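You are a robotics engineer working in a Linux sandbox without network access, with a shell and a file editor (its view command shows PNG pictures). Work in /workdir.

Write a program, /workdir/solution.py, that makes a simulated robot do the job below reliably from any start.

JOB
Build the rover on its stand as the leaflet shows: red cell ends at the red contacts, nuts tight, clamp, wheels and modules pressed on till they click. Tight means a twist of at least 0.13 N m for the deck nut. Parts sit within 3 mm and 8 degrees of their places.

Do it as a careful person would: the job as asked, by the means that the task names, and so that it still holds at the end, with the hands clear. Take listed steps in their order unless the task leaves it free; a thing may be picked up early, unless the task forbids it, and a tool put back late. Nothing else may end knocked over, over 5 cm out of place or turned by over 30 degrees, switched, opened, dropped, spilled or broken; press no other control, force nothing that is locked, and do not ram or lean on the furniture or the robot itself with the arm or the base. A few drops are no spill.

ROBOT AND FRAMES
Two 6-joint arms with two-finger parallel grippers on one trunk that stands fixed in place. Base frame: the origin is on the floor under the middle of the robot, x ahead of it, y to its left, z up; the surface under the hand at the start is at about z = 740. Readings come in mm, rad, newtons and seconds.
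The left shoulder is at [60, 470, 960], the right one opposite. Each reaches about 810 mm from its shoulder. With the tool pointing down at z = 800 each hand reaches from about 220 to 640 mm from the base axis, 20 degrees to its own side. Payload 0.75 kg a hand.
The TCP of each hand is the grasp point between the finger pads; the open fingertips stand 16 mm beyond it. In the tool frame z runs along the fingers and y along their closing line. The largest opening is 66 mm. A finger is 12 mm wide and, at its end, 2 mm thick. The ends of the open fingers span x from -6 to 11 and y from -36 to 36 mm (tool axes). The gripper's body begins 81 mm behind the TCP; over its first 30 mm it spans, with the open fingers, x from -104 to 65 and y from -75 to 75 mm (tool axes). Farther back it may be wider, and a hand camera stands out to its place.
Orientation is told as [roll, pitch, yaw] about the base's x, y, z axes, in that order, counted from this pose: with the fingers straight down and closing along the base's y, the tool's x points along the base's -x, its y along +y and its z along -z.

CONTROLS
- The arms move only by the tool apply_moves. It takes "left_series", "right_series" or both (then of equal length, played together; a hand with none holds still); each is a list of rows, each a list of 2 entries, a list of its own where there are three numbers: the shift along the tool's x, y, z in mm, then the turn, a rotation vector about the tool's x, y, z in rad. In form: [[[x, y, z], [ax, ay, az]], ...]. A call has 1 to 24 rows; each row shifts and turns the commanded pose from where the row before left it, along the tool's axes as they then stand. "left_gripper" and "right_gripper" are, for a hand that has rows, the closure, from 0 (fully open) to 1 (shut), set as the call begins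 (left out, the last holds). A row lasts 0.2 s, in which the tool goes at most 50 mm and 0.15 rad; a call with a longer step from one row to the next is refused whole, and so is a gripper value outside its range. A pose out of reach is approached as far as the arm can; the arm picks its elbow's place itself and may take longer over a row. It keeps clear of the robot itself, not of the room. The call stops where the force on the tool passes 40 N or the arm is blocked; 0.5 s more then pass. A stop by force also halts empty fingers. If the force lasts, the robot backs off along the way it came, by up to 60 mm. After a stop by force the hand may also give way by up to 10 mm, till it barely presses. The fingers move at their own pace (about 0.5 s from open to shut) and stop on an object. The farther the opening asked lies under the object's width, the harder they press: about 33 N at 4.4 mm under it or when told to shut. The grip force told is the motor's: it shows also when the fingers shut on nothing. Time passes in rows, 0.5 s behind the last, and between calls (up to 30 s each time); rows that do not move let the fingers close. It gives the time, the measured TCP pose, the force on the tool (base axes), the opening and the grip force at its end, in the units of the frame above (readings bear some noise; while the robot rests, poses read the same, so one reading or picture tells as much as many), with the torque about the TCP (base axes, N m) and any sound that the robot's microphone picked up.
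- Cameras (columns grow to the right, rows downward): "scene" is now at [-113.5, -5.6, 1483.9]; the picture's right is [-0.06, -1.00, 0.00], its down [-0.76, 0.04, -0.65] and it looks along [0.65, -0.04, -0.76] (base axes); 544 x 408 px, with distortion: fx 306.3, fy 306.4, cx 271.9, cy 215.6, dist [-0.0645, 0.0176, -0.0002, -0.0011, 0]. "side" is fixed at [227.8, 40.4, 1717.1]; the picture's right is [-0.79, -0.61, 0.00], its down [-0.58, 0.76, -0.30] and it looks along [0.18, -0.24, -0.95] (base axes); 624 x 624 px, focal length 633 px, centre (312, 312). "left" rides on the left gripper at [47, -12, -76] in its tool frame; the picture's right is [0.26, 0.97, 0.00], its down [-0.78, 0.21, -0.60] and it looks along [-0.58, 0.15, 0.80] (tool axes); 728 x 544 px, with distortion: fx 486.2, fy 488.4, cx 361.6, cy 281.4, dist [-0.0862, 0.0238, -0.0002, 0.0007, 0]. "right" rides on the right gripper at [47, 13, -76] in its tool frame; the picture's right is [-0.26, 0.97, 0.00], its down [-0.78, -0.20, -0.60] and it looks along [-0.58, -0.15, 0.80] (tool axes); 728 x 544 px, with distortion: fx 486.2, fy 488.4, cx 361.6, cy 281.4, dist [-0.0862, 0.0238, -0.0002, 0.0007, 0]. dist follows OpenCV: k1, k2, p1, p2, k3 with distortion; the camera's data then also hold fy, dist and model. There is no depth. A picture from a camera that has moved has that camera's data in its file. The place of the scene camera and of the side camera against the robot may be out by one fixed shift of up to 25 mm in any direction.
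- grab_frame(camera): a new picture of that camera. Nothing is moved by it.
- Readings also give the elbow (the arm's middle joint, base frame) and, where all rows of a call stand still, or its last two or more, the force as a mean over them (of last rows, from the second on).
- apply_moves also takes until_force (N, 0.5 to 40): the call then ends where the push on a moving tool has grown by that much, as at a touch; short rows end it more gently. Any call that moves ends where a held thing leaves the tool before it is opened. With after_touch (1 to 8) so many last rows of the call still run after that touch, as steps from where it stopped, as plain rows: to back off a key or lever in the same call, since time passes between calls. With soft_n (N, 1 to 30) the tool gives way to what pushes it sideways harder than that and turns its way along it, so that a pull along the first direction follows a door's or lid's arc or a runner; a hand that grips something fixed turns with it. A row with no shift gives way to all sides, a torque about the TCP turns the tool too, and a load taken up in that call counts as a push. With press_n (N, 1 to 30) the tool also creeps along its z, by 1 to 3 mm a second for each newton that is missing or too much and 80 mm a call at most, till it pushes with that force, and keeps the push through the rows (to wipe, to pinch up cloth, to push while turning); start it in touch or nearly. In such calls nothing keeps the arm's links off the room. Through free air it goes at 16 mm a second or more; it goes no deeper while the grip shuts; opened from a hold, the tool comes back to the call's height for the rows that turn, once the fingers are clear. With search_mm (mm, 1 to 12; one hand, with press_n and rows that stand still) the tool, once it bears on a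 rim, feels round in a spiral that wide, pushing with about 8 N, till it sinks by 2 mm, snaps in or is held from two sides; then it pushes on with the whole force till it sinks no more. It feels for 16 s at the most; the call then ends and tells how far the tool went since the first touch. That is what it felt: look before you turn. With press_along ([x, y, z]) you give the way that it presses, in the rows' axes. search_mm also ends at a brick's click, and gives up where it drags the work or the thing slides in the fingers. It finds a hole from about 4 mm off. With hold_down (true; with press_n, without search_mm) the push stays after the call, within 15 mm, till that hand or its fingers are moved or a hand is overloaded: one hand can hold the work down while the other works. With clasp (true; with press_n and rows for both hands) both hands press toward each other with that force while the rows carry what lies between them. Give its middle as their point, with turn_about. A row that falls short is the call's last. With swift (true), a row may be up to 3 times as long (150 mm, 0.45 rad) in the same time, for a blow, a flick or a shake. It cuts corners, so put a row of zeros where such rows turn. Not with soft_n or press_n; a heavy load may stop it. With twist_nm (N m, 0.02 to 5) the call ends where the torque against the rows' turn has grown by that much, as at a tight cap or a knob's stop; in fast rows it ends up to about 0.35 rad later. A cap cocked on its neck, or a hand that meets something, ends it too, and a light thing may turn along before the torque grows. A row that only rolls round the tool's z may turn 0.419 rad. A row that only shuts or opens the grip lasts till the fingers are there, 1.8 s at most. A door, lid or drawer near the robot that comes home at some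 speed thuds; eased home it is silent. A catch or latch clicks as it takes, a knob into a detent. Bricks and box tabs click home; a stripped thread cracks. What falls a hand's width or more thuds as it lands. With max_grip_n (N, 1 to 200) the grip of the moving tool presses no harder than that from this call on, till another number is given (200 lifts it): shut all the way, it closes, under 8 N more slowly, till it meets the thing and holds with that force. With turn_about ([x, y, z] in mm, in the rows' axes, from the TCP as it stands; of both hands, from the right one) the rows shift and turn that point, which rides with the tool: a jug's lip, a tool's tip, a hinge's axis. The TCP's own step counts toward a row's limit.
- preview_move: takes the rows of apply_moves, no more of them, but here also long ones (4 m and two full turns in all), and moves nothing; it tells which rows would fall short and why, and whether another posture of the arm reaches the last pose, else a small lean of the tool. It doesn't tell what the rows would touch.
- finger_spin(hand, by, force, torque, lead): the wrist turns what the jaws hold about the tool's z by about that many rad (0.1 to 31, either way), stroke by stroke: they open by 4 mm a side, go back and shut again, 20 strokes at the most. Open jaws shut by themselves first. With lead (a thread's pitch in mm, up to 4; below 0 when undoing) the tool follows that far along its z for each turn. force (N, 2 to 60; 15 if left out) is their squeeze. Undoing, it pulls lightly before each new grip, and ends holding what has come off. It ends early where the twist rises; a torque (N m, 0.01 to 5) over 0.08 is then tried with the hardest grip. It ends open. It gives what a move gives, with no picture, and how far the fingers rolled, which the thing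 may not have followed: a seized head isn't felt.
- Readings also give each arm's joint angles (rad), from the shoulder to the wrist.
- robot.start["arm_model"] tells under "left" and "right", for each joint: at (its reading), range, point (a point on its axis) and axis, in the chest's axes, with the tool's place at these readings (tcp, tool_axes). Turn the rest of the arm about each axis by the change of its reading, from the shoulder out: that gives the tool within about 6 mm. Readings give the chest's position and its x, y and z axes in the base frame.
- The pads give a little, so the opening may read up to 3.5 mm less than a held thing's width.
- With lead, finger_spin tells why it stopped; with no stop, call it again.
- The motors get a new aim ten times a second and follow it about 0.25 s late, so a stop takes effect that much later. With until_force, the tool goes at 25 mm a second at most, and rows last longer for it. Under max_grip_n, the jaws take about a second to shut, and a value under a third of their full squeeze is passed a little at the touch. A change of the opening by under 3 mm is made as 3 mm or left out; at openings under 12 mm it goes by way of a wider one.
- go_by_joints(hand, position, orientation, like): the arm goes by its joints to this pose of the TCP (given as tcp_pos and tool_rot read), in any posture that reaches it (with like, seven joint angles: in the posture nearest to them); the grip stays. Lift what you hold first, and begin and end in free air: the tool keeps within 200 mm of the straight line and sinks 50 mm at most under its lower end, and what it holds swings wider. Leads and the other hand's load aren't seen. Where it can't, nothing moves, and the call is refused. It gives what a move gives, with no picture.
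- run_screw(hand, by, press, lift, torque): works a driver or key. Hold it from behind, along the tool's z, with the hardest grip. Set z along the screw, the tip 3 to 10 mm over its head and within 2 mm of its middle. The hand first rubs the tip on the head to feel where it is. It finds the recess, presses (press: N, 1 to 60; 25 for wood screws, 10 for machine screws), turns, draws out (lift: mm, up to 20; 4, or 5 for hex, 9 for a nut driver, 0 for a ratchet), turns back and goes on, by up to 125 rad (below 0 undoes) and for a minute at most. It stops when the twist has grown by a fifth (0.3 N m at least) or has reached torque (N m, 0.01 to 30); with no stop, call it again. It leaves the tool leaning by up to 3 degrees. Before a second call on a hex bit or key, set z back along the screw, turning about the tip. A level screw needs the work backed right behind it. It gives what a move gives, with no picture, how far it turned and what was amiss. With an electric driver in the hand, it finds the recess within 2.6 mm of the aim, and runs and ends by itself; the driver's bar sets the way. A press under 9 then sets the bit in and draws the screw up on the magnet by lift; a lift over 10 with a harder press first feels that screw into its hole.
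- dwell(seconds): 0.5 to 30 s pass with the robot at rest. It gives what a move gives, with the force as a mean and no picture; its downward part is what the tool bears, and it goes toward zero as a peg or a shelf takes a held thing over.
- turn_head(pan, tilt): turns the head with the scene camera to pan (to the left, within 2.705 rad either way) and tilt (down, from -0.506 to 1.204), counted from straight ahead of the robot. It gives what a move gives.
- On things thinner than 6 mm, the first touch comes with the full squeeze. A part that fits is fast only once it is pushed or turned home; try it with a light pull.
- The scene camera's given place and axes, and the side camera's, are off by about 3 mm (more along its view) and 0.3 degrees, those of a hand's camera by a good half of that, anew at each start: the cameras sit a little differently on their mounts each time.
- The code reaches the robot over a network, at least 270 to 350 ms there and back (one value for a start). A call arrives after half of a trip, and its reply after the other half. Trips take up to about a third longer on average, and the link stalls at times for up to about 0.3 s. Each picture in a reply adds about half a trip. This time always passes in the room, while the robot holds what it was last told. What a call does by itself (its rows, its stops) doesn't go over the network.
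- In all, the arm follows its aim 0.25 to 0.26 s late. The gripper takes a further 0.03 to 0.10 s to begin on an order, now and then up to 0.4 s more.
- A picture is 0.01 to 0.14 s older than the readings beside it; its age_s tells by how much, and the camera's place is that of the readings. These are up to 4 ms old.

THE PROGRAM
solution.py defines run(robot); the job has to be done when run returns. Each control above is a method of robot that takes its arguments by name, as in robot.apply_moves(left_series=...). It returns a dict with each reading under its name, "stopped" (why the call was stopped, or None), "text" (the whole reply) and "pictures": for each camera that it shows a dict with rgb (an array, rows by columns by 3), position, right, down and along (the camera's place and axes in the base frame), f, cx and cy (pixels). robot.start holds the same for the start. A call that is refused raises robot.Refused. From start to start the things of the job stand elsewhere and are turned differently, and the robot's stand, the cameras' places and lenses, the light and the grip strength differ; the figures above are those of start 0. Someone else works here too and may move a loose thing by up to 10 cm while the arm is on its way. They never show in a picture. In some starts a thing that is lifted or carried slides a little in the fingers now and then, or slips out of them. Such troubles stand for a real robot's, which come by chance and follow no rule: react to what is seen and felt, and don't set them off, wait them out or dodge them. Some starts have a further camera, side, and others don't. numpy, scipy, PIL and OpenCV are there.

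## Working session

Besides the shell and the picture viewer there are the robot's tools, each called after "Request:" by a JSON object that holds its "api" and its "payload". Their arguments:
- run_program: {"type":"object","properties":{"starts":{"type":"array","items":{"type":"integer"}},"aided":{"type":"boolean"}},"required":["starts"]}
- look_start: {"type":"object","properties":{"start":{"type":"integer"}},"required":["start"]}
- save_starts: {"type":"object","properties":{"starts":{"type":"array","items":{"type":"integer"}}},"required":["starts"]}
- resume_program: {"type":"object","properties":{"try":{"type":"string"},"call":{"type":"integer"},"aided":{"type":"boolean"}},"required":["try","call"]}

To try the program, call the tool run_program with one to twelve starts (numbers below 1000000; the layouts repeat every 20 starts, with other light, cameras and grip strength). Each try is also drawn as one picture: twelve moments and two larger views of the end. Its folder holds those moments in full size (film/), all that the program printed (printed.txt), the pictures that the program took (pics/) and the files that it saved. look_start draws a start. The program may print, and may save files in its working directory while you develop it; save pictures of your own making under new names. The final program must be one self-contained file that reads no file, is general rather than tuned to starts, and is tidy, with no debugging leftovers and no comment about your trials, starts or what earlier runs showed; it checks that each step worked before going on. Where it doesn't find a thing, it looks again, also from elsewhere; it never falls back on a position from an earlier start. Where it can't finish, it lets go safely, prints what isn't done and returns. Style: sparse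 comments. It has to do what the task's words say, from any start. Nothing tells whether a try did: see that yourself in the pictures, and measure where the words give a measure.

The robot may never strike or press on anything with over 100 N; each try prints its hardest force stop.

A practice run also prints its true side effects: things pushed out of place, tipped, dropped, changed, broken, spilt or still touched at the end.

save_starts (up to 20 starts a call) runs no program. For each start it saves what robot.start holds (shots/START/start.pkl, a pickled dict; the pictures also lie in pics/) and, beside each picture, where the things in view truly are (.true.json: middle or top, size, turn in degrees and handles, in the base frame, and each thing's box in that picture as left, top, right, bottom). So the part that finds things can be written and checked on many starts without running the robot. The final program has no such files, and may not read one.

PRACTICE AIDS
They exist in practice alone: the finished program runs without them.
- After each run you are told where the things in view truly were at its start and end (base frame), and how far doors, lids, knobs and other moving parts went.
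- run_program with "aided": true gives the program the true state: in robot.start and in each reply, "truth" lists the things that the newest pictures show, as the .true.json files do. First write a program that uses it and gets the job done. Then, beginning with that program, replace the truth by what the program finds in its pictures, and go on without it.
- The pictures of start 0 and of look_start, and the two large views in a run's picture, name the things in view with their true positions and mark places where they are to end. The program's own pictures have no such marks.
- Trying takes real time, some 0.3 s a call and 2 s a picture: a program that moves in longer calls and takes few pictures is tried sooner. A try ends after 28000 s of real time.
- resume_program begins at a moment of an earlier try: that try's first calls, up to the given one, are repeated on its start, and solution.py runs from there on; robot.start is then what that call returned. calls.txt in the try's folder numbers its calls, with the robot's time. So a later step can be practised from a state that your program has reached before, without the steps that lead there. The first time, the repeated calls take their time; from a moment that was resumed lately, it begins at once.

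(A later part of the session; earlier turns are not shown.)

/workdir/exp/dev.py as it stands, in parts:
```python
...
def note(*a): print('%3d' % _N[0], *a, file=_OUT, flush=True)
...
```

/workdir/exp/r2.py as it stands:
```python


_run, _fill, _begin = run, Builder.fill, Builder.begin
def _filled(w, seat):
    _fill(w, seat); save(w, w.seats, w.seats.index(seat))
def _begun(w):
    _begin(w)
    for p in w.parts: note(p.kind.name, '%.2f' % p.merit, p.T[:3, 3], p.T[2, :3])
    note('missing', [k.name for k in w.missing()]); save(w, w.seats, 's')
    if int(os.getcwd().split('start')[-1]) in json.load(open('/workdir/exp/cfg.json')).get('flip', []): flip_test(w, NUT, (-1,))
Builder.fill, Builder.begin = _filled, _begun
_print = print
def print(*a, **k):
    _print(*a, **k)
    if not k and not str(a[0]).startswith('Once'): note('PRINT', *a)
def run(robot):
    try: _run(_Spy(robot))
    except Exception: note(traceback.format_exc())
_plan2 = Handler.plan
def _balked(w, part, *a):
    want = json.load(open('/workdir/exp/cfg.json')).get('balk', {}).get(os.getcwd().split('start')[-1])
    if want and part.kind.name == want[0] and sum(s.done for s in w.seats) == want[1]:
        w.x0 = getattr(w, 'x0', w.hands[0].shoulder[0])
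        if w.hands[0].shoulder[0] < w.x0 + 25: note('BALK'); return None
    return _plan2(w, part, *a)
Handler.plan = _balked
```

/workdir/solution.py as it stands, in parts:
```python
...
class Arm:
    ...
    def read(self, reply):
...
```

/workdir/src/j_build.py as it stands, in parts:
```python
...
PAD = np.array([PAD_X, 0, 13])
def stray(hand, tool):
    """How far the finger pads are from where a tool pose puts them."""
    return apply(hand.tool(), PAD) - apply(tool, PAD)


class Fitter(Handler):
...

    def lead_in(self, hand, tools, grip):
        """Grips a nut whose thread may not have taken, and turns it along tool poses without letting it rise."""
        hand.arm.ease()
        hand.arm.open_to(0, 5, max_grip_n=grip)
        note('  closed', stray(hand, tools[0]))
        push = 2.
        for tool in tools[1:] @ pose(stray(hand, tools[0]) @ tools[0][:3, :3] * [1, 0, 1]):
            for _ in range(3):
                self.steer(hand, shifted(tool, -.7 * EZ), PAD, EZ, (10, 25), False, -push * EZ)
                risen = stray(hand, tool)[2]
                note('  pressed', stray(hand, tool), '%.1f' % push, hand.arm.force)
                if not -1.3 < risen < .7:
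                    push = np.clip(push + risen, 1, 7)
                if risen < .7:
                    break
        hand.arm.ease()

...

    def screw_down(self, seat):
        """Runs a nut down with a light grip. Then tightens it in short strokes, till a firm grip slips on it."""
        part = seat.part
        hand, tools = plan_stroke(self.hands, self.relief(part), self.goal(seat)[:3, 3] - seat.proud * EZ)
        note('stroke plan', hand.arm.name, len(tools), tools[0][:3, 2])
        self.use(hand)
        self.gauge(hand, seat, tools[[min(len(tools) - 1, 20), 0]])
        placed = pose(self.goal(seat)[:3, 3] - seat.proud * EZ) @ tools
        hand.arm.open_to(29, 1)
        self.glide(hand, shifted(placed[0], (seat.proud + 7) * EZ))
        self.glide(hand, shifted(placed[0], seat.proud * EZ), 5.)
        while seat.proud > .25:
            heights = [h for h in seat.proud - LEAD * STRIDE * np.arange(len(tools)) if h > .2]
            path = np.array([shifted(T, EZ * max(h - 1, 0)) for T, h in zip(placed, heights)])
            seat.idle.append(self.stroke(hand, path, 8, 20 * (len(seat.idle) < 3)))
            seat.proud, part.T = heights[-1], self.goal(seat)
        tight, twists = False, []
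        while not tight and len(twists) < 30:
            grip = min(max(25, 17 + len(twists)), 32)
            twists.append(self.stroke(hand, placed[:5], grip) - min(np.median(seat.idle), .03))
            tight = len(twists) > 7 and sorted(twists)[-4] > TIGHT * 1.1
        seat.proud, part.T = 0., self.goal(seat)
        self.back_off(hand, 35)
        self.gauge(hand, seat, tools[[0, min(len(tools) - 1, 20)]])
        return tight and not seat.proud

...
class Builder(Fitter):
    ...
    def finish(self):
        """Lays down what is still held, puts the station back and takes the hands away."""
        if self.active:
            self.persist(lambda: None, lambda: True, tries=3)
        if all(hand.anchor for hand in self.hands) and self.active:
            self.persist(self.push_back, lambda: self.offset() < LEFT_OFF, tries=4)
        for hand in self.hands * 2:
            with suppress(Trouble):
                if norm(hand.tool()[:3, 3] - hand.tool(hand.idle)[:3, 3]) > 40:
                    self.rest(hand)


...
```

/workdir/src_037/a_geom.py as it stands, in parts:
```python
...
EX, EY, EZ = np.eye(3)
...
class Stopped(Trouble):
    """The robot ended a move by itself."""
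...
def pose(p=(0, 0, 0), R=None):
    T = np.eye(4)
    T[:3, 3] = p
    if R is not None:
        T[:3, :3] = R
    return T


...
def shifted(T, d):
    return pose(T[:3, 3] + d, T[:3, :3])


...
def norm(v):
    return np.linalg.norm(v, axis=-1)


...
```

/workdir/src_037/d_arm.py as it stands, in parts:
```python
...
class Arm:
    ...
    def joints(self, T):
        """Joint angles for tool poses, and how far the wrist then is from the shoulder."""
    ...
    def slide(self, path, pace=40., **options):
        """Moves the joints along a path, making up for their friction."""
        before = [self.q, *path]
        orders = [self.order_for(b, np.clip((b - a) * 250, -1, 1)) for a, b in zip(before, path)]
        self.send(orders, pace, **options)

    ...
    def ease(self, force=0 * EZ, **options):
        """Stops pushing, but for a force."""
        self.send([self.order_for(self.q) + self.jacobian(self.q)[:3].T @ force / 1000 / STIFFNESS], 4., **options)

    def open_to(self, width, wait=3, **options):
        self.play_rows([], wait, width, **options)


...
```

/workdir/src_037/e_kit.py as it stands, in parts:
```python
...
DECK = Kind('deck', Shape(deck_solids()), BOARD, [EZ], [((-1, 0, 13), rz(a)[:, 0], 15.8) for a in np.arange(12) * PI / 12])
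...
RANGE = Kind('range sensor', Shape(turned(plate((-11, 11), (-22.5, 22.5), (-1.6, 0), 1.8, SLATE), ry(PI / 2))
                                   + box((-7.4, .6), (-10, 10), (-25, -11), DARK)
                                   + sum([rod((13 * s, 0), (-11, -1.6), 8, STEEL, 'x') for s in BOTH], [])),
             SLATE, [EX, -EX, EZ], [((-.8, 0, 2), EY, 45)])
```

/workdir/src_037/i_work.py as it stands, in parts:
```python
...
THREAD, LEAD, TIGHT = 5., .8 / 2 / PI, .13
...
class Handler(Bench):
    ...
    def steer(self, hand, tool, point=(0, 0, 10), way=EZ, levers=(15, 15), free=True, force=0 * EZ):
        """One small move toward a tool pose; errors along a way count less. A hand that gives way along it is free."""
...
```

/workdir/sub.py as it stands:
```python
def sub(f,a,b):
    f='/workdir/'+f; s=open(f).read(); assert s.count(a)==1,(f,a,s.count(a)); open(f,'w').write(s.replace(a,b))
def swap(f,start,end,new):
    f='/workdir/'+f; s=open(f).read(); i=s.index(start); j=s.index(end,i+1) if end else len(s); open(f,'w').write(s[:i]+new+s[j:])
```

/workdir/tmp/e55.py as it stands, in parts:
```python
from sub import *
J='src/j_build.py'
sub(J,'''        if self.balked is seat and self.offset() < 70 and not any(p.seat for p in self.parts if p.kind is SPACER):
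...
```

```bash
cd /workdir && awk '$1>=1216 && $1<=1290' runs/042_start702/out.txt | cut -c1-150; awk '$1>=777 && $1<=840' runs/042_start711/out.txt | cut -c1-150;  awk '$1>=744 && $1<=780' runs/042_start706/out.txt | cut -c1-150
```

```text
1216     look 501 0.84 534 0.63 [ -0.9    0.15   0.     0.     0.   -14.53]
1216 inspect (83, np.float64(0.56), array([-0.28,  0.19, -0.  , -1.37, -0.39, -0.  ])) (71, np.float64(0.65), array([ -0.27,   0.15,  -0.16, -12.6 ,  
1216 stroke plan right 52 [ 0.  0. -1.]
1220     look 900 0.67 607 0.52 [ -0.94   0.11   0.     0.     0.   -14.75]
1222     look 485 0.90 195 0.66 [ -0.9    0.09   0.     0.     0.   -14.9 ]
1222 gauge 215 0.54 [0.07 0.39 0.33]
1231   closed [ 0.35 -0.37 -2.01]
1232   pressed [ 0.39 -0.33 -0.3 ] 2.0 [3.5 4.4 3.8]
1233   pressed [ 0.19 -0.37 -0.58] 2.0 [-1.5 -1.8  1.7]
1234   pressed [ 0.16 -0.5  -0.63] 2.0 [-3.2 -2.   2.8]
1235   pressed [-0.15 -0.63 -0.67] 2.0 [-0.1  0.3  3.4]
1236   pressed [-0.09 -0.6  -0.71] 2.0 [-0.5 -0.2  2.7]
1237   pressed [-0.09 -0.64 -0.58] 2.0 [-0.1 -0.6  3.1]
1238   pressed [-0.11 -0.66 -0.71] 2.0 [-3.5 -4.6  2.9]
1239   pressed [ 0.01 -0.74 -1.69] 2.0 [-2.4 -3.9  2.5]
1240   pressed [ 0.04 -0.72 -1.72] 1.0 [-1.7 -2.6  1.8]
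1241   pressed [ 0.2  -0.73 -2.04] 1.0 [-0.3 -0.2  4.5]
1242   pressed [ 0.07 -0.75 -3.29] 1.0 [3.6 3.3 6. ]
1243   pressed [-0.14 -0.84 -3.18] 1.0 [-0.3 -1.5 -0.3]
1244   pressed [-0.23 -1.09 -3.15] 1.0 [-2.  -2.9  0.2]
1245   pressed [-0.27 -1.29 -3.25] 1.0 [-2.9 -3.9  0.6]
1246   pressed [ 0.01 -1.26 -2.93] 1.0 [-3.  -4.3  0.1]
1247   pressed [ 0.01 -1.14 -3.23] 1.0 [-0.5 -0.1  4.3]
1248   pressed [-0.25 -1.2  -4.64] 1.0 [2.3 1.5 0.9]
1249   pressed [ 0.07 -1.3  -4.03] 1.0 [-3.9 -6.1  0. ]
1250   pressed [ 0.05 -1.24 -4.37] 1.0 [ 3.5  3.6 -1.7]
1251   pressed [ 0.15 -1.56 -3.67] 1.0 [ 3.7  4.6 -2. ]
1254 stroke 51 8 [-0.05 -1.42 -4.91] twist 0.035 w 21.1 [ 1.3  0.6 -2.6]
1261   closed [2.49 0.29 0.61]
1262   pressed [ 0.66 -0.62 -0.28] 2.0 [-5.9 -8.2  3.4]
1263   pressed [ 0.83 -0.36 -0.22] 2.0 [ 0.4 -0.8  4. ]
1264   pressed [ 0.86 -0.39 -0.2 ] 2.0 [-2.8 -3.9  4.7]
1265   pressed [ 1.04 -0.37 -0.22] 2.0 [-1.8 -2.8  5.1]
1266   pressed [ 1.08 -0.38 -0.19] 2.0 [-2.4 -2.1  4. ]
1267   pressed [ 1.13 -0.44 -0.17] 2.0 [-2.2 -3.6  4.9]
1268   pressed [ 1.16 -0.36 -0.13] 2.0 [-5.4 -6.2  3.2]
1269   pressed [ 1.32 -0.55 -0.19] 2.0 [-3.3 -4.6  3.2]
1270   pressed [ 1.26 -0.54 -0.17] 2.0 [ 0.7 -0.3  4.8]
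1271   pressed [ 1.2  -0.58 -0.25] 2.0 [-1.8 -3.5  5. ]
1272   pressed [ 1.15 -0.67 -0.28] 2.0 [-2.3 -3.3  4.1]
1273   pressed [ 1.32 -0.57 -0.73] 2.0 [ 1.7  0.7 10.5]
1274   pressed [ 1.15 -0.79 -0.63] 2.0 [-5.7 -5.9  0.8]
1275   pressed [ 1.06 -0.89 -0.66] 2.0 [-3.8 -3.8  1.8]
1276   pressed [ 0.95 -0.94 -0.61] 2.0 [-3.7 -4.3  2.6]
1277   pressed [ 0.9  -1.02 -0.55] 2.0 [-5.8 -5.9  3.7]
1278   pressed [ 0.78 -1.   -0.57] 2.0 [-5.6 -6.8  2.5]
1279   pressed [ 0.89 -0.89 -0.67] 2.0 [ 0.1 -0.9  5.9]
1280   pressed [ 0.76 -1.06 -0.55] 2.0 [-5.8 -7.3  2.4]
1281   pressed [ 0.83 -0.92 -0.67] 2.0 [2.  1.6 4.5]
1284 stroke 51 8 [1.62 1.52 0.23] twist 0.035 w 21.1 [1.8 3.2 0.9]
777     look 659 0.74 900 0.53 [ 1.07  0.34  0.   -0.    0.    2.76]
777 inspect (91, np.float64(0.53), array([ 0.44,  0.02, -0.09,  0.32,  2.81, -0.  ])) (93, np.float64(0.59), array([ 0.59, -0.09, -1.02, -7.84, 30.31,
777 stroke plan right 53 [ 0.  0. -1.]
781     look 900 0.64 831 0.58 [ 1.09  0.58  0.   -0.    0.    2.86]
783     look 679 0.68 900 0.55 [ 1.2   0.26  0.   -0.    0.    2.28]
783 gauge 214 0.46 [-0.15 -0.2   0.51]
790   closed [-0.74  0.69 -1.37]
791   pressed [-0.43  0.76 -0.17] 2.0 [3.5 6.2 2.8]
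792   pressed [-0.59  0.78 -0.14] 2.0 [3.3 4.8 0.2]
793   pressed [-0.39  0.83 -0.36] 2.0 [-0.1 -0.2  1.5]
794   pressed [-0.77  0.75 -3.82] 2.0 [3.8 5.4 5.4]
795   pressed [-1.38  0.54 -4.41] 1.0 [-4.5 -4.3 -1.7]
796   pressed [-1.45  0.65 -4.41] 1.0 [ 1.9  2.5 -5.3]
797   pressed [-1.69  0.71 -4.02] 1.0 [ 1.8  2.4 -5.2]
798   pressed [-1.86  0.61 -3.32] 1.0 [ 1.9  3.3 -4.8]
799   pressed [-1.97  0.89 -2.55] 1.0 [-3.9 -3.5 -4.3]
800   pressed [-2.02  0.99 -2.21] 1.0 [-4.5 -3.6  0. ]
801   pressed [-1.45  1.09 -2.91] 1.0 [-1.8 -0.1 -0.3]
802   pressed [-1.18  1.22 -3.18] 1.0 [ 3.8  5.9 -3.1]
803   pressed [-0.99  1.15 -3.37] 1.0 [ 1.   2.5 -3.3]
804   pressed [-1.02  1.32 -3.46] 1.0 [-2.9 -3.3 -1.8]
805   pressed [-0.8  1.4 -3.7] 1.0 [ 6.3  9.1 -4.1]
806   pressed [-1.03  1.27 -2.98] 1.0 [ 2.   2.6 -4.4]
807   pressed [-0.92  1.16 -2.53] 1.0 [-4.3 -4.4  0.2]
808   pressed [-0.44  1.14 -3.34] 1.0 [ 2.7  3.9 -3.8]
809   pressed [-0.36  0.97 -3.36] 1.0 [-0.9 -1.3 -2.3]
810   pressed [-0.31  1.06 -3.53] 1.0 [-4.1 -5.  -1.2]
813 stroke 52 8 [-2.05 -0.27 -5.05] twist 0.021 w 21.6 [-1.2 -0.1 -5.2]
819   closed [-0.33  1.58  0.02]
820   pressed [-0.78  1.06 -0.1 ] 2.0 [6.1 8.3 2.5]
821   pressed [-0.7   0.82 -0.89] 2.0 [-3.8 -2.3  3.3]
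822   pressed [-0.61  0.67 -0.9 ] 2.0 [-3.5 -3.5  3.5]
823   pressed [-0.37  0.66 -1.78] 2.0 [4.4 6.  4.9]
824   pressed [-0.34  0.55 -1.65] 1.0 [3.5 5.5 2.7]
825   pressed [-0.36  0.49 -1.77] 1.0 [0.7 3.2 1.9]
826   pressed [-0.51  0.65 -1.61] 1.0 [-1.8 -1.9  2.9]
827   pressed [-0.26  0.61 -1.6 ] 1.0 [4.  5.6 2. ]
828   pressed [-0.24  0.41 -1.6 ] 1.0 [-3.2 -2.5  0.3]
829   pressed [-0.36  0.37 -1.85] 1.0 [-4.4 -5.6  2.1]
830   pressed [-0.17  0.23 -2.3 ] 1.0 [ 1.6  2.  -1.8]
831   pressed [-0.35  0.04 -2.2 ] 1.0 [5.3 6.5 0.2]
832   pressed [-0.22  0.01 -2.3 ] 1.0 [2.3 3.6 1.7]
833   pressed [-0.2  -0.19 -2.41] 1.0 [1.2 1.6 4.3]
834   pressed [-0.3  -0.36 -2.33] 1.0 [-4.  -5.   2.2]
835   pressed [-0.24 -0.36 -2.46] 1.0 [-1.6 -2.8  3.7]
836   pressed [-0.07 -0.28 -2.27] 1.0 [1.  0.3 5.3]
837   pressed [-0.29 -0.5  -2.26] 1.0 [-4.2 -4.2  2.8]
838   pressed [-0.3  -0.58 -2.32] 1.0 [ 0.1 -0.3  3.3]
839   pressed [-0.39 -0.61 -2.47] 1.0 [-2.4 -3.1  3.4]
744     look 488 0.83 900 0.48 [ 0.76 -1.22  0.   -0.    0.    9.32]
744 inspect (87, np.float64(0.43), array([-0.22,  0.01, -0.07,  0.28, -0.57,  0.  ])) (86, np.float64(0.41), array([-0.26, -0.05, -0.67,  3.84,  9.79,
744 stroke plan right 27 [-0.11  0.17 -0.98]
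748     look 529 0.89 146 0.71 [ 0.75 -1.05  0.   -0.    0.    9.15]
750     look 900 0.59 900 0.53 [ 0.9  -1.11  0.   -0.    0.   10.38]
750 gauge 214 0.49 [-0.02  0.16  0.28]
755   closed [ 0.63 -0.26 -0.39]
756   pressed [ 0.19 -0.19 -4.73] 2.0 [6.6 4.7 3. ]
757   pressed [ 0.14 -0.02 -4.98] 1.0 [5.4 5.1 2.6]
758   pressed [ 0.13 -0.12 -5.1 ] 1.0 [5.3 2.9 3.4]
759   pressed [-0.06 -0.17 -5.15] 1.0 [5.9 3.6 3.2]
760   pressed [-0.08 -0.18 -5.09] 1.0 [6.5 4.4 3.2]
761   pressed [-0.06 -0.21 -5.11] 1.0 [6.3 4.1 2.4]
762   pressed [-0.06 -0.33 -5.26] 1.0 [4.8 3.6 2.2]
763   pressed [-0.09 -0.39 -5.38] 1.0 [5.9 2.6 3.3]
764   pressed [-0.12 -0.24 -5.4 ] 1.0 [3.9 3.2 2.7]
765   pressed [ 0.05 -0.18 -5.49] 1.0 [2.1 2.7 3.4]
766   pressed [ 0.02 -0.06 -5.47] 1.0 [0.8 0.9 2.8]
767   pressed [-0.13 -0.08 -5.47] 1.0 [2.7 2.8 3.7]
768   pressed [-0.25 -0.05 -5.38] 1.0 [3.2 2.1 1.4]
769   pressed [-0.35 -0.06 -5.53] 1.0 [6.  4.7 1.2]
770   pressed [-0.99 -1.04 -5.01] 1.0 [-3.3 -2.2 -2.6]
771   pressed [-1.34 -0.4  -3.88] 1.0 [-5.3 -4.3 -0.5]
772   pressed [-0.92  0.04 -4.37] 1.0 [-5.2 -3.8  0.4]
773   pressed [-1.12 -0.03 -4.34] 1.0 [-6.  -4.3 -0.5]
774   pressed [-1.1   0.13 -4.16] 1.0 [-6.6 -5.5 -0.8]
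775   pressed [-1.03  0.33 -4.32] 1.0 [-6.7 -4.7  0.3]
777 stroke 26 8 [-1.54  1.66 -3.19] twist 0.021 w 21.1 [-8.7 -6.2  0.3]
```

```bash
cd /workdir && cat tmp/t3.py; ./py tmp/t3.py 042 2>&1 | tail -50; grep -n "NUT" src/e_kit.py
```

```text
from show import *
import sys,re
for d in sorted(glob.glob('/workdir/runs/%s*'%sys.argv[1])):
    run=d.split('/')[-1]; L=logs(run); G=[];plan=None
    for l in open(d+'/out.txt'):
        w=l.split()
        if len(w)>2 and w[1]=='stroke' and w[2]=='plan': plan=(w[3][0],np.arccos(min(1,-float(re.findall(r'-?\d+\.\d*',l)[-1]))))
        if len(w)>2 and w[1]=='gauge': G.append((int(w[0]),plan))
    S={}
    for c,plan in G:
        r=L[c]; p=apply(inv(r['base']),r['tool'][:3,3]); tr=[t for t in r['truth'] if 'nut' in t['name']]
        if not tr: continue
        t=min(tr,key=lambda t:norm((np.array(t['centre'])-p)[:2])); k=(r['tool'][0,3]>0,r['tool'][1,3]>0)
        S.setdefault(k,[]).append((plan,t['yaw'],t['centre'][2]))
    out=[]
    for k,v in S.items():
        out.append('%s%.1f z%d>%s: '%(*v[0][0],v[0][2],v[-1][2])+','.join('%.2f'%(.2+.44*wrap(np.radians(v[0][1]-y)-38.22,PI)) for _,y,_ in v[1:5]))
    if out: print(run[4:],' | '.join(out))
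start702 r0.4 z820>815.0: 0.27 | r0.7 z820>815.0: 0.25 | r0.0 z820>815.0: 0.26 | r0.0 z820>815.0: 0.24
start705 r0.4 z820>815.0: -0.47,0.41 | r0.7 z820>815.0: 0.68,0.68,0.30 | r0.0 z820>815.0: 0.25 | l0.0 z820>815.0: 0.29
start706 r0.2 z820>815.0: 0.29 | r0.5 z820>815.0: 0.26 | r0.0 z820>815.0: 0.21 | r0.0 z820>815.0: 0.22
start711 r0.0 z820>815.0: 0.35 | l0.0 z820>815.0: 0.37 | r0.0 z820>815.0: 0.21 | l0.0 z820>815.0: 0.24
start712 r0.3 z820>815.0: 0.29 | r0.5 z820>815.0: 0.27 | r0.0 z820>815.0: 0.27 | r0.0 z820>815.0: 0.39
start714 l0.6 z820>815.0: 0.26 | l0.3 z820>815.0: 0.28 | l0.0 z820>815.0: 0.22 | l0.0 z820>815.0: 0.25
start715 r0.0 z820>815.0: 0.29 | r0.4 z820>815.0: 0.27 | r0.0 z820>815.0: 0.25 | l0.0 z820>815.0: 0.29
start716 r0.3 z820>815.0: 0.24 | l0.3 z820>815.0: 0.32 | r0.0 z820>815.0: 0.25 | l0.0 z820>815.0: 0.26
start717 r0.0 z820>815.0: 0.25 | r0.2 z820>815.0: 0.69 | r0.0 z820>815.0: 0.29 | r0.0 z820>815.0: 0.39
start718 r0.6 z820>815.0: 0.26 | l0.5 z820>815.0: 0.27 | r0.0 z820>815.0: 0.22 | l0.0 z820>815.0: 0.22
start719 r0.4 z820>815.0: 0.25 | r0.7 z820>815.0: 0.27 | r0.0 z820>815.0: 0.23 | l0.0 z820>815.0: 0.29
156:NUT = Kind('nut', Shape(rod((0, 0), (-4.1, 4.1), 10.9, DARK) + rod((0, 0), (-8, -4.1), 6.8, BRASS)
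```

```bash
cd /workdir && cat sub.py && cat > tmp/e56.py <<'EOF'
from sub import *
f='j_build.py'
swap(f,'    def lead_in(self','    def screw_down(self','''    def close_in(self, hand, tool):
        for _ in range(4):
            if norm(stray(hand, tool)) > 1.1:
                self.steer(hand, tool, PAD)

    def lead_in(self, hand, tools, grip):
        """Grips a nut whose thread may not have taken, and turns it along tool poses without letting it rise."""
        hand.arm.ease()
        for _ in range(3):
            if norm(stray(hand, tools[0])) > 2:
                self.close_in(hand, tools[0])
                hand.arm.ease()
        note('  eased', stray(hand, tools[0]))
        hand.arm.open_to(0, 5, max_grip_n=grip)
        note('  closed', stray(hand, tools[0]))
        push, sunk = 2., 0.
        for tool in tools[1:] @ pose(stray(hand, tools[0]) @ tools[0][:3, :3] * [1, 0, 1]):
            for _ in range(3):
                self.steer(hand, shifted(tool, (sunk - .7) * EZ), PAD, EZ, (10, 25), False, -push * EZ)
                risen = stray(hand, tool)[2] - sunk
                note('  pressed', stray(hand, tool), '%.1f' % push, hand.arm.force, '%.1f' % sunk)
                if not -1.3 < risen < .7:
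                    push, sunk = np.clip(push + risen, 1, 7), np.clip(sunk + risen + 1.3, -3, sunk)
                if risen < .7:
                    break
        hand.arm.ease()

    def stroke(self, hand, tools, grip, led=False):
        """Turns a nut along tool poses and goes back; tells the twist that the wrist has felt."""
        arm = hand.arm
        self.close_in(hand, tools[0])
        path = [hand.joints(T) for T in tools]
        self.lead_in(hand, tools, grip) if led else arm.slide(path[1:], 10., wait=5, width=0, max_grip_n=grip)
        twist, off = arm.torque[5] / tools[0][2, 2], stray(hand, tools[-1])
        note('stroke', len(tools) - 1, grip, off, 'twist %.3f w %.1f' % (twist, arm.width), arm.force, 'led' * led)
        if norm(off) > 6 + 2 * led or not 18.5 < arm.width < 24:
            arm.open_to(34)
            raise Stopped('the fingers came off the nut')
        arm.slide(path[-2::-1], 10., wait=3, width=29)
        return twist

''')
sub(f,"seat.idle.append(self.stroke(hand, path, 8, 20 * (len(seat.idle) < 3)))","seat.idle.append(self.stroke(hand, path, 8, seat.proud > THREAD - .5))")
sub(f,"""        if all(hand.anchor for hand in self.hands) and self.active:
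            self.persist""","""        if all(seat.done for seat in self.seats if seat.kind in (DECK, RANGE)):
            self.persist""")
sub(f,'''"""Lays down what is still held, puts the station back and takes the hands away."""''','''"""Lays down what is still held, puts the station back if its rests are empty, and takes the hands away."""''')
EOF
PYTHONPATH=. python3 tmp/e56.py && sed -n '/def close_in/,/def gauge/p' src/j_build.py && sed -n '/def finish/,/def seats/p' src/j_build.py
```

```text
def sub(f,a,b):
    f='/workdir/'+f; s=open(f).read(); assert s.count(a)==1,(f,a,s.count(a)); open(f,'w').write(s.replace(a,b))
def swap(f,start,end,new):
    f='/workdir/'+f; s=open(f).read(); i=s.index(start); j=s.index(end,i+1) if end else len(s); open(f,'w').write(s[:i]+new+s[j:])Traceback (most recent call last):
  File "/workdir/tmp/e56.py", line 3, in <module>
    swap(f,'    def lead_in(self','    def screw_down(self','''    def close_in(self, hand, tool):
    ~~~~^^^^^^^^^^^^^^^^^^^^^^^^^^^^^^^^^^^^^^^^^^^^^^^^^^^^^^^^^^^^^^^^^^^^^^^^^^^^^^^^^^^^^^^^^^
            for _ in range(4):
            ^^^^^^^^^^^^^^^^^^
    ...<38 lines>...
    
    
    ''')
    ^^^^
  File "/workdir/sub.py", line 4, in swap
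    f='/workdir/'+f; s=open(f).read(); i=s.index(start); j=s.index(end,i+1) if end else len(s); open(f,'w').write(s[:i]+new+s[j:])
                       ~~~~^^^
FileNotFoundError: [Errno 2] No such file or directory: '/workdir/j_build.py'
```

```bash
cd /workdir && sed -i "s#f='j_build.py'#f='src/j_build.py'#" tmp/e56.py && PYTHONPATH=. python3 tmp/e56.py && sed -n '/def close_in/,/def gauge/p' src/j_build.py && sed -n '/def finish/,/def seats/p' src/j_build.py
```

```text
    def close_in(self, hand, tool):
        for _ in range(4):
            if norm(stray(hand, tool)) > 1.1:
                self.steer(hand, tool, PAD)

    def lead_in(self, hand, tools, grip):
        """Grips a nut whose thread may not have taken, and turns it along tool poses without letting it rise."""
        hand.arm.ease()
        for _ in range(3):
            if norm(stray(hand, tools[0])) > 2:
                self.close_in(hand, tools[0])
                hand.arm.ease()
        note('  eased', stray(hand, tools[0]))
        hand.arm.open_to(0, 5, max_grip_n=grip)
        note('  closed', stray(hand, tools[0]))
        push, sunk = 2., 0.
        for tool in tools[1:] @ pose(stray(hand, tools[0]) @ tools[0][:3, :3] * [1, 0, 1]):
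            for _ in range(3):
                self.steer(hand, shifted(tool, (sunk - .7) * EZ), PAD, EZ, (10, 25), False, -push * EZ)
                risen = stray(hand, tool)[2] - sunk
                note('  pressed', stray(hand, tool), '%.1f' % push, hand.arm.force, '%.1f' % sunk)
                if not -1.3 < risen < .7:
                    push, sunk = np.clip(push + risen, 1, 7), np.clip(sunk + risen + 1.3, -3, sunk)
                if risen < .7:
                    break
        hand.arm.ease()

    def stroke(self, hand, tools, grip, led=False):
        """Turns a nut along tool poses and goes back; tells the twist that the wrist has felt."""
        arm = hand.arm
        self.close_in(hand, tools[0])
        path = [hand.joints(T) for T in tools]
        self.lead_in(hand, tools, grip) if led else arm.slide(path[1:], 10., wait=5, width=0, max_grip_n=grip)
        twist, off = arm.torque[5] / tools[0][2, 2], stray(hand, tools[-1])
        note('stroke', len(tools) - 1, grip, off, 'twist %.3f w %.1f' % (twist, arm.width), arm.force, 'led' * led)
        if norm(off) > 6 + 2 * led or not 18.5 < arm.width < 24:
            arm.open_to(34)
            raise Stopped('the fingers came off the nut')
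        arm.slide(path[-2::-1], 10., wait=3, width=29)
        return twist

    def screw_down(self, seat):
        """Runs a nut down with a light grip. Then tightens it in short strokes, till a firm grip slips on it."""
        part = seat.part
        hand, tools = plan_stroke(self.hands, self.relief(part), self.goal(seat)[:3, 3] - seat.proud * EZ)
        note('stroke plan', hand.arm.name, len(tools), tools[0][:3, 2])
        self.use(hand)
        self.gauge(hand, seat, tools[[min(len(tools) - 1, 20), 0]])
        placed = pose(self.goal(seat)[:3, 3] - seat.proud * EZ) @ tools
        hand.arm.open_to(29, 1)
        self.glide(hand, shifted(placed[0], (seat.proud + 7) * EZ))
        self.glide(hand, shifted(placed[0], seat.proud * EZ), 5.)
        while seat.proud > .25:
            heights = [h for h in seat.proud - LEAD * STRIDE * np.arange(len(tools)) if h > .2]
            path = np.array([shifted(T, EZ * max(h - 1, 0)) for T, h in zip(placed, heights)])
            seat.idle.append(self.stroke(hand, path, 8, seat.proud > THREAD - .5))
            seat.proud, part.T = heights[-1], self.goal(seat)
        tight, twists = False, []
        while not tight and len(twists) < 30:
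            grip = min(max(25, 17 + len(twists)), 32)
            twists.append(self.stroke(hand, placed[:5], grip) - min(np.median(seat.idle), .03))
            tight = len(twists) > 7 and sorted(twists)[-4] > TIGHT * 1.1
        seat.proud, part.T = 0., self.goal(seat)
        self.back_off(hand, 35)
        self.gauge(hand, seat, tools[[0, min(len(tools) - 1, 20)]])
        return tight and not seat.proud

    def gauge(self, hand, seat, tools):
    def finish(self):
        """Lays down what is still held, puts the station back if its rests are empty, and takes the hands away."""
        if self.active:
            self.persist(lambda: None, lambda: True, tries=3)
        if all(seat.done for seat in self.seats if seat.kind in (DECK, RANGE)):
            self.persist(self.push_back, lambda: self.offset() < LEFT_OFF, tries=4)
        for hand in self.hands * 2:
            with suppress(Trouble):
                if norm(hand.tool()[:3, 3] - hand.tool(hand.idle)[:3, 3]) > 40:
                    self.rest(hand)


def seats():
```

```bash
cd /workdir && cat > tmp/e57.py <<'EOF'
from sub import *
f='src/j_build.py'
sub(f,"""        self.lead_in(hand, tools, grip) if led else arm.slide(path[1:], 10., wait=5, width=0, max_grip_n=grip)
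""","""        if led:
            self.lead_in(hand, tools, grip)
        else:
            arm.slide(path[1:], 10., wait=5, width=0, max_grip_n=grip)
""")
sub(f,"'led' * led","'led' * int(led)")
EOF
PYTHONPATH=. python3 tmp/e57.py && echo '{}' > exp/cfg.json && python3 build.py exp/dev.py exp/r2.py && python3 -c "import ast;ast.parse(open('solution.py').read())" && for d in runs/03[4-7]_*; do rm -rf $d/pics; done; df -h . | tail -1
```

```text
/dev/vda        252G   46G   36G  57% /
```

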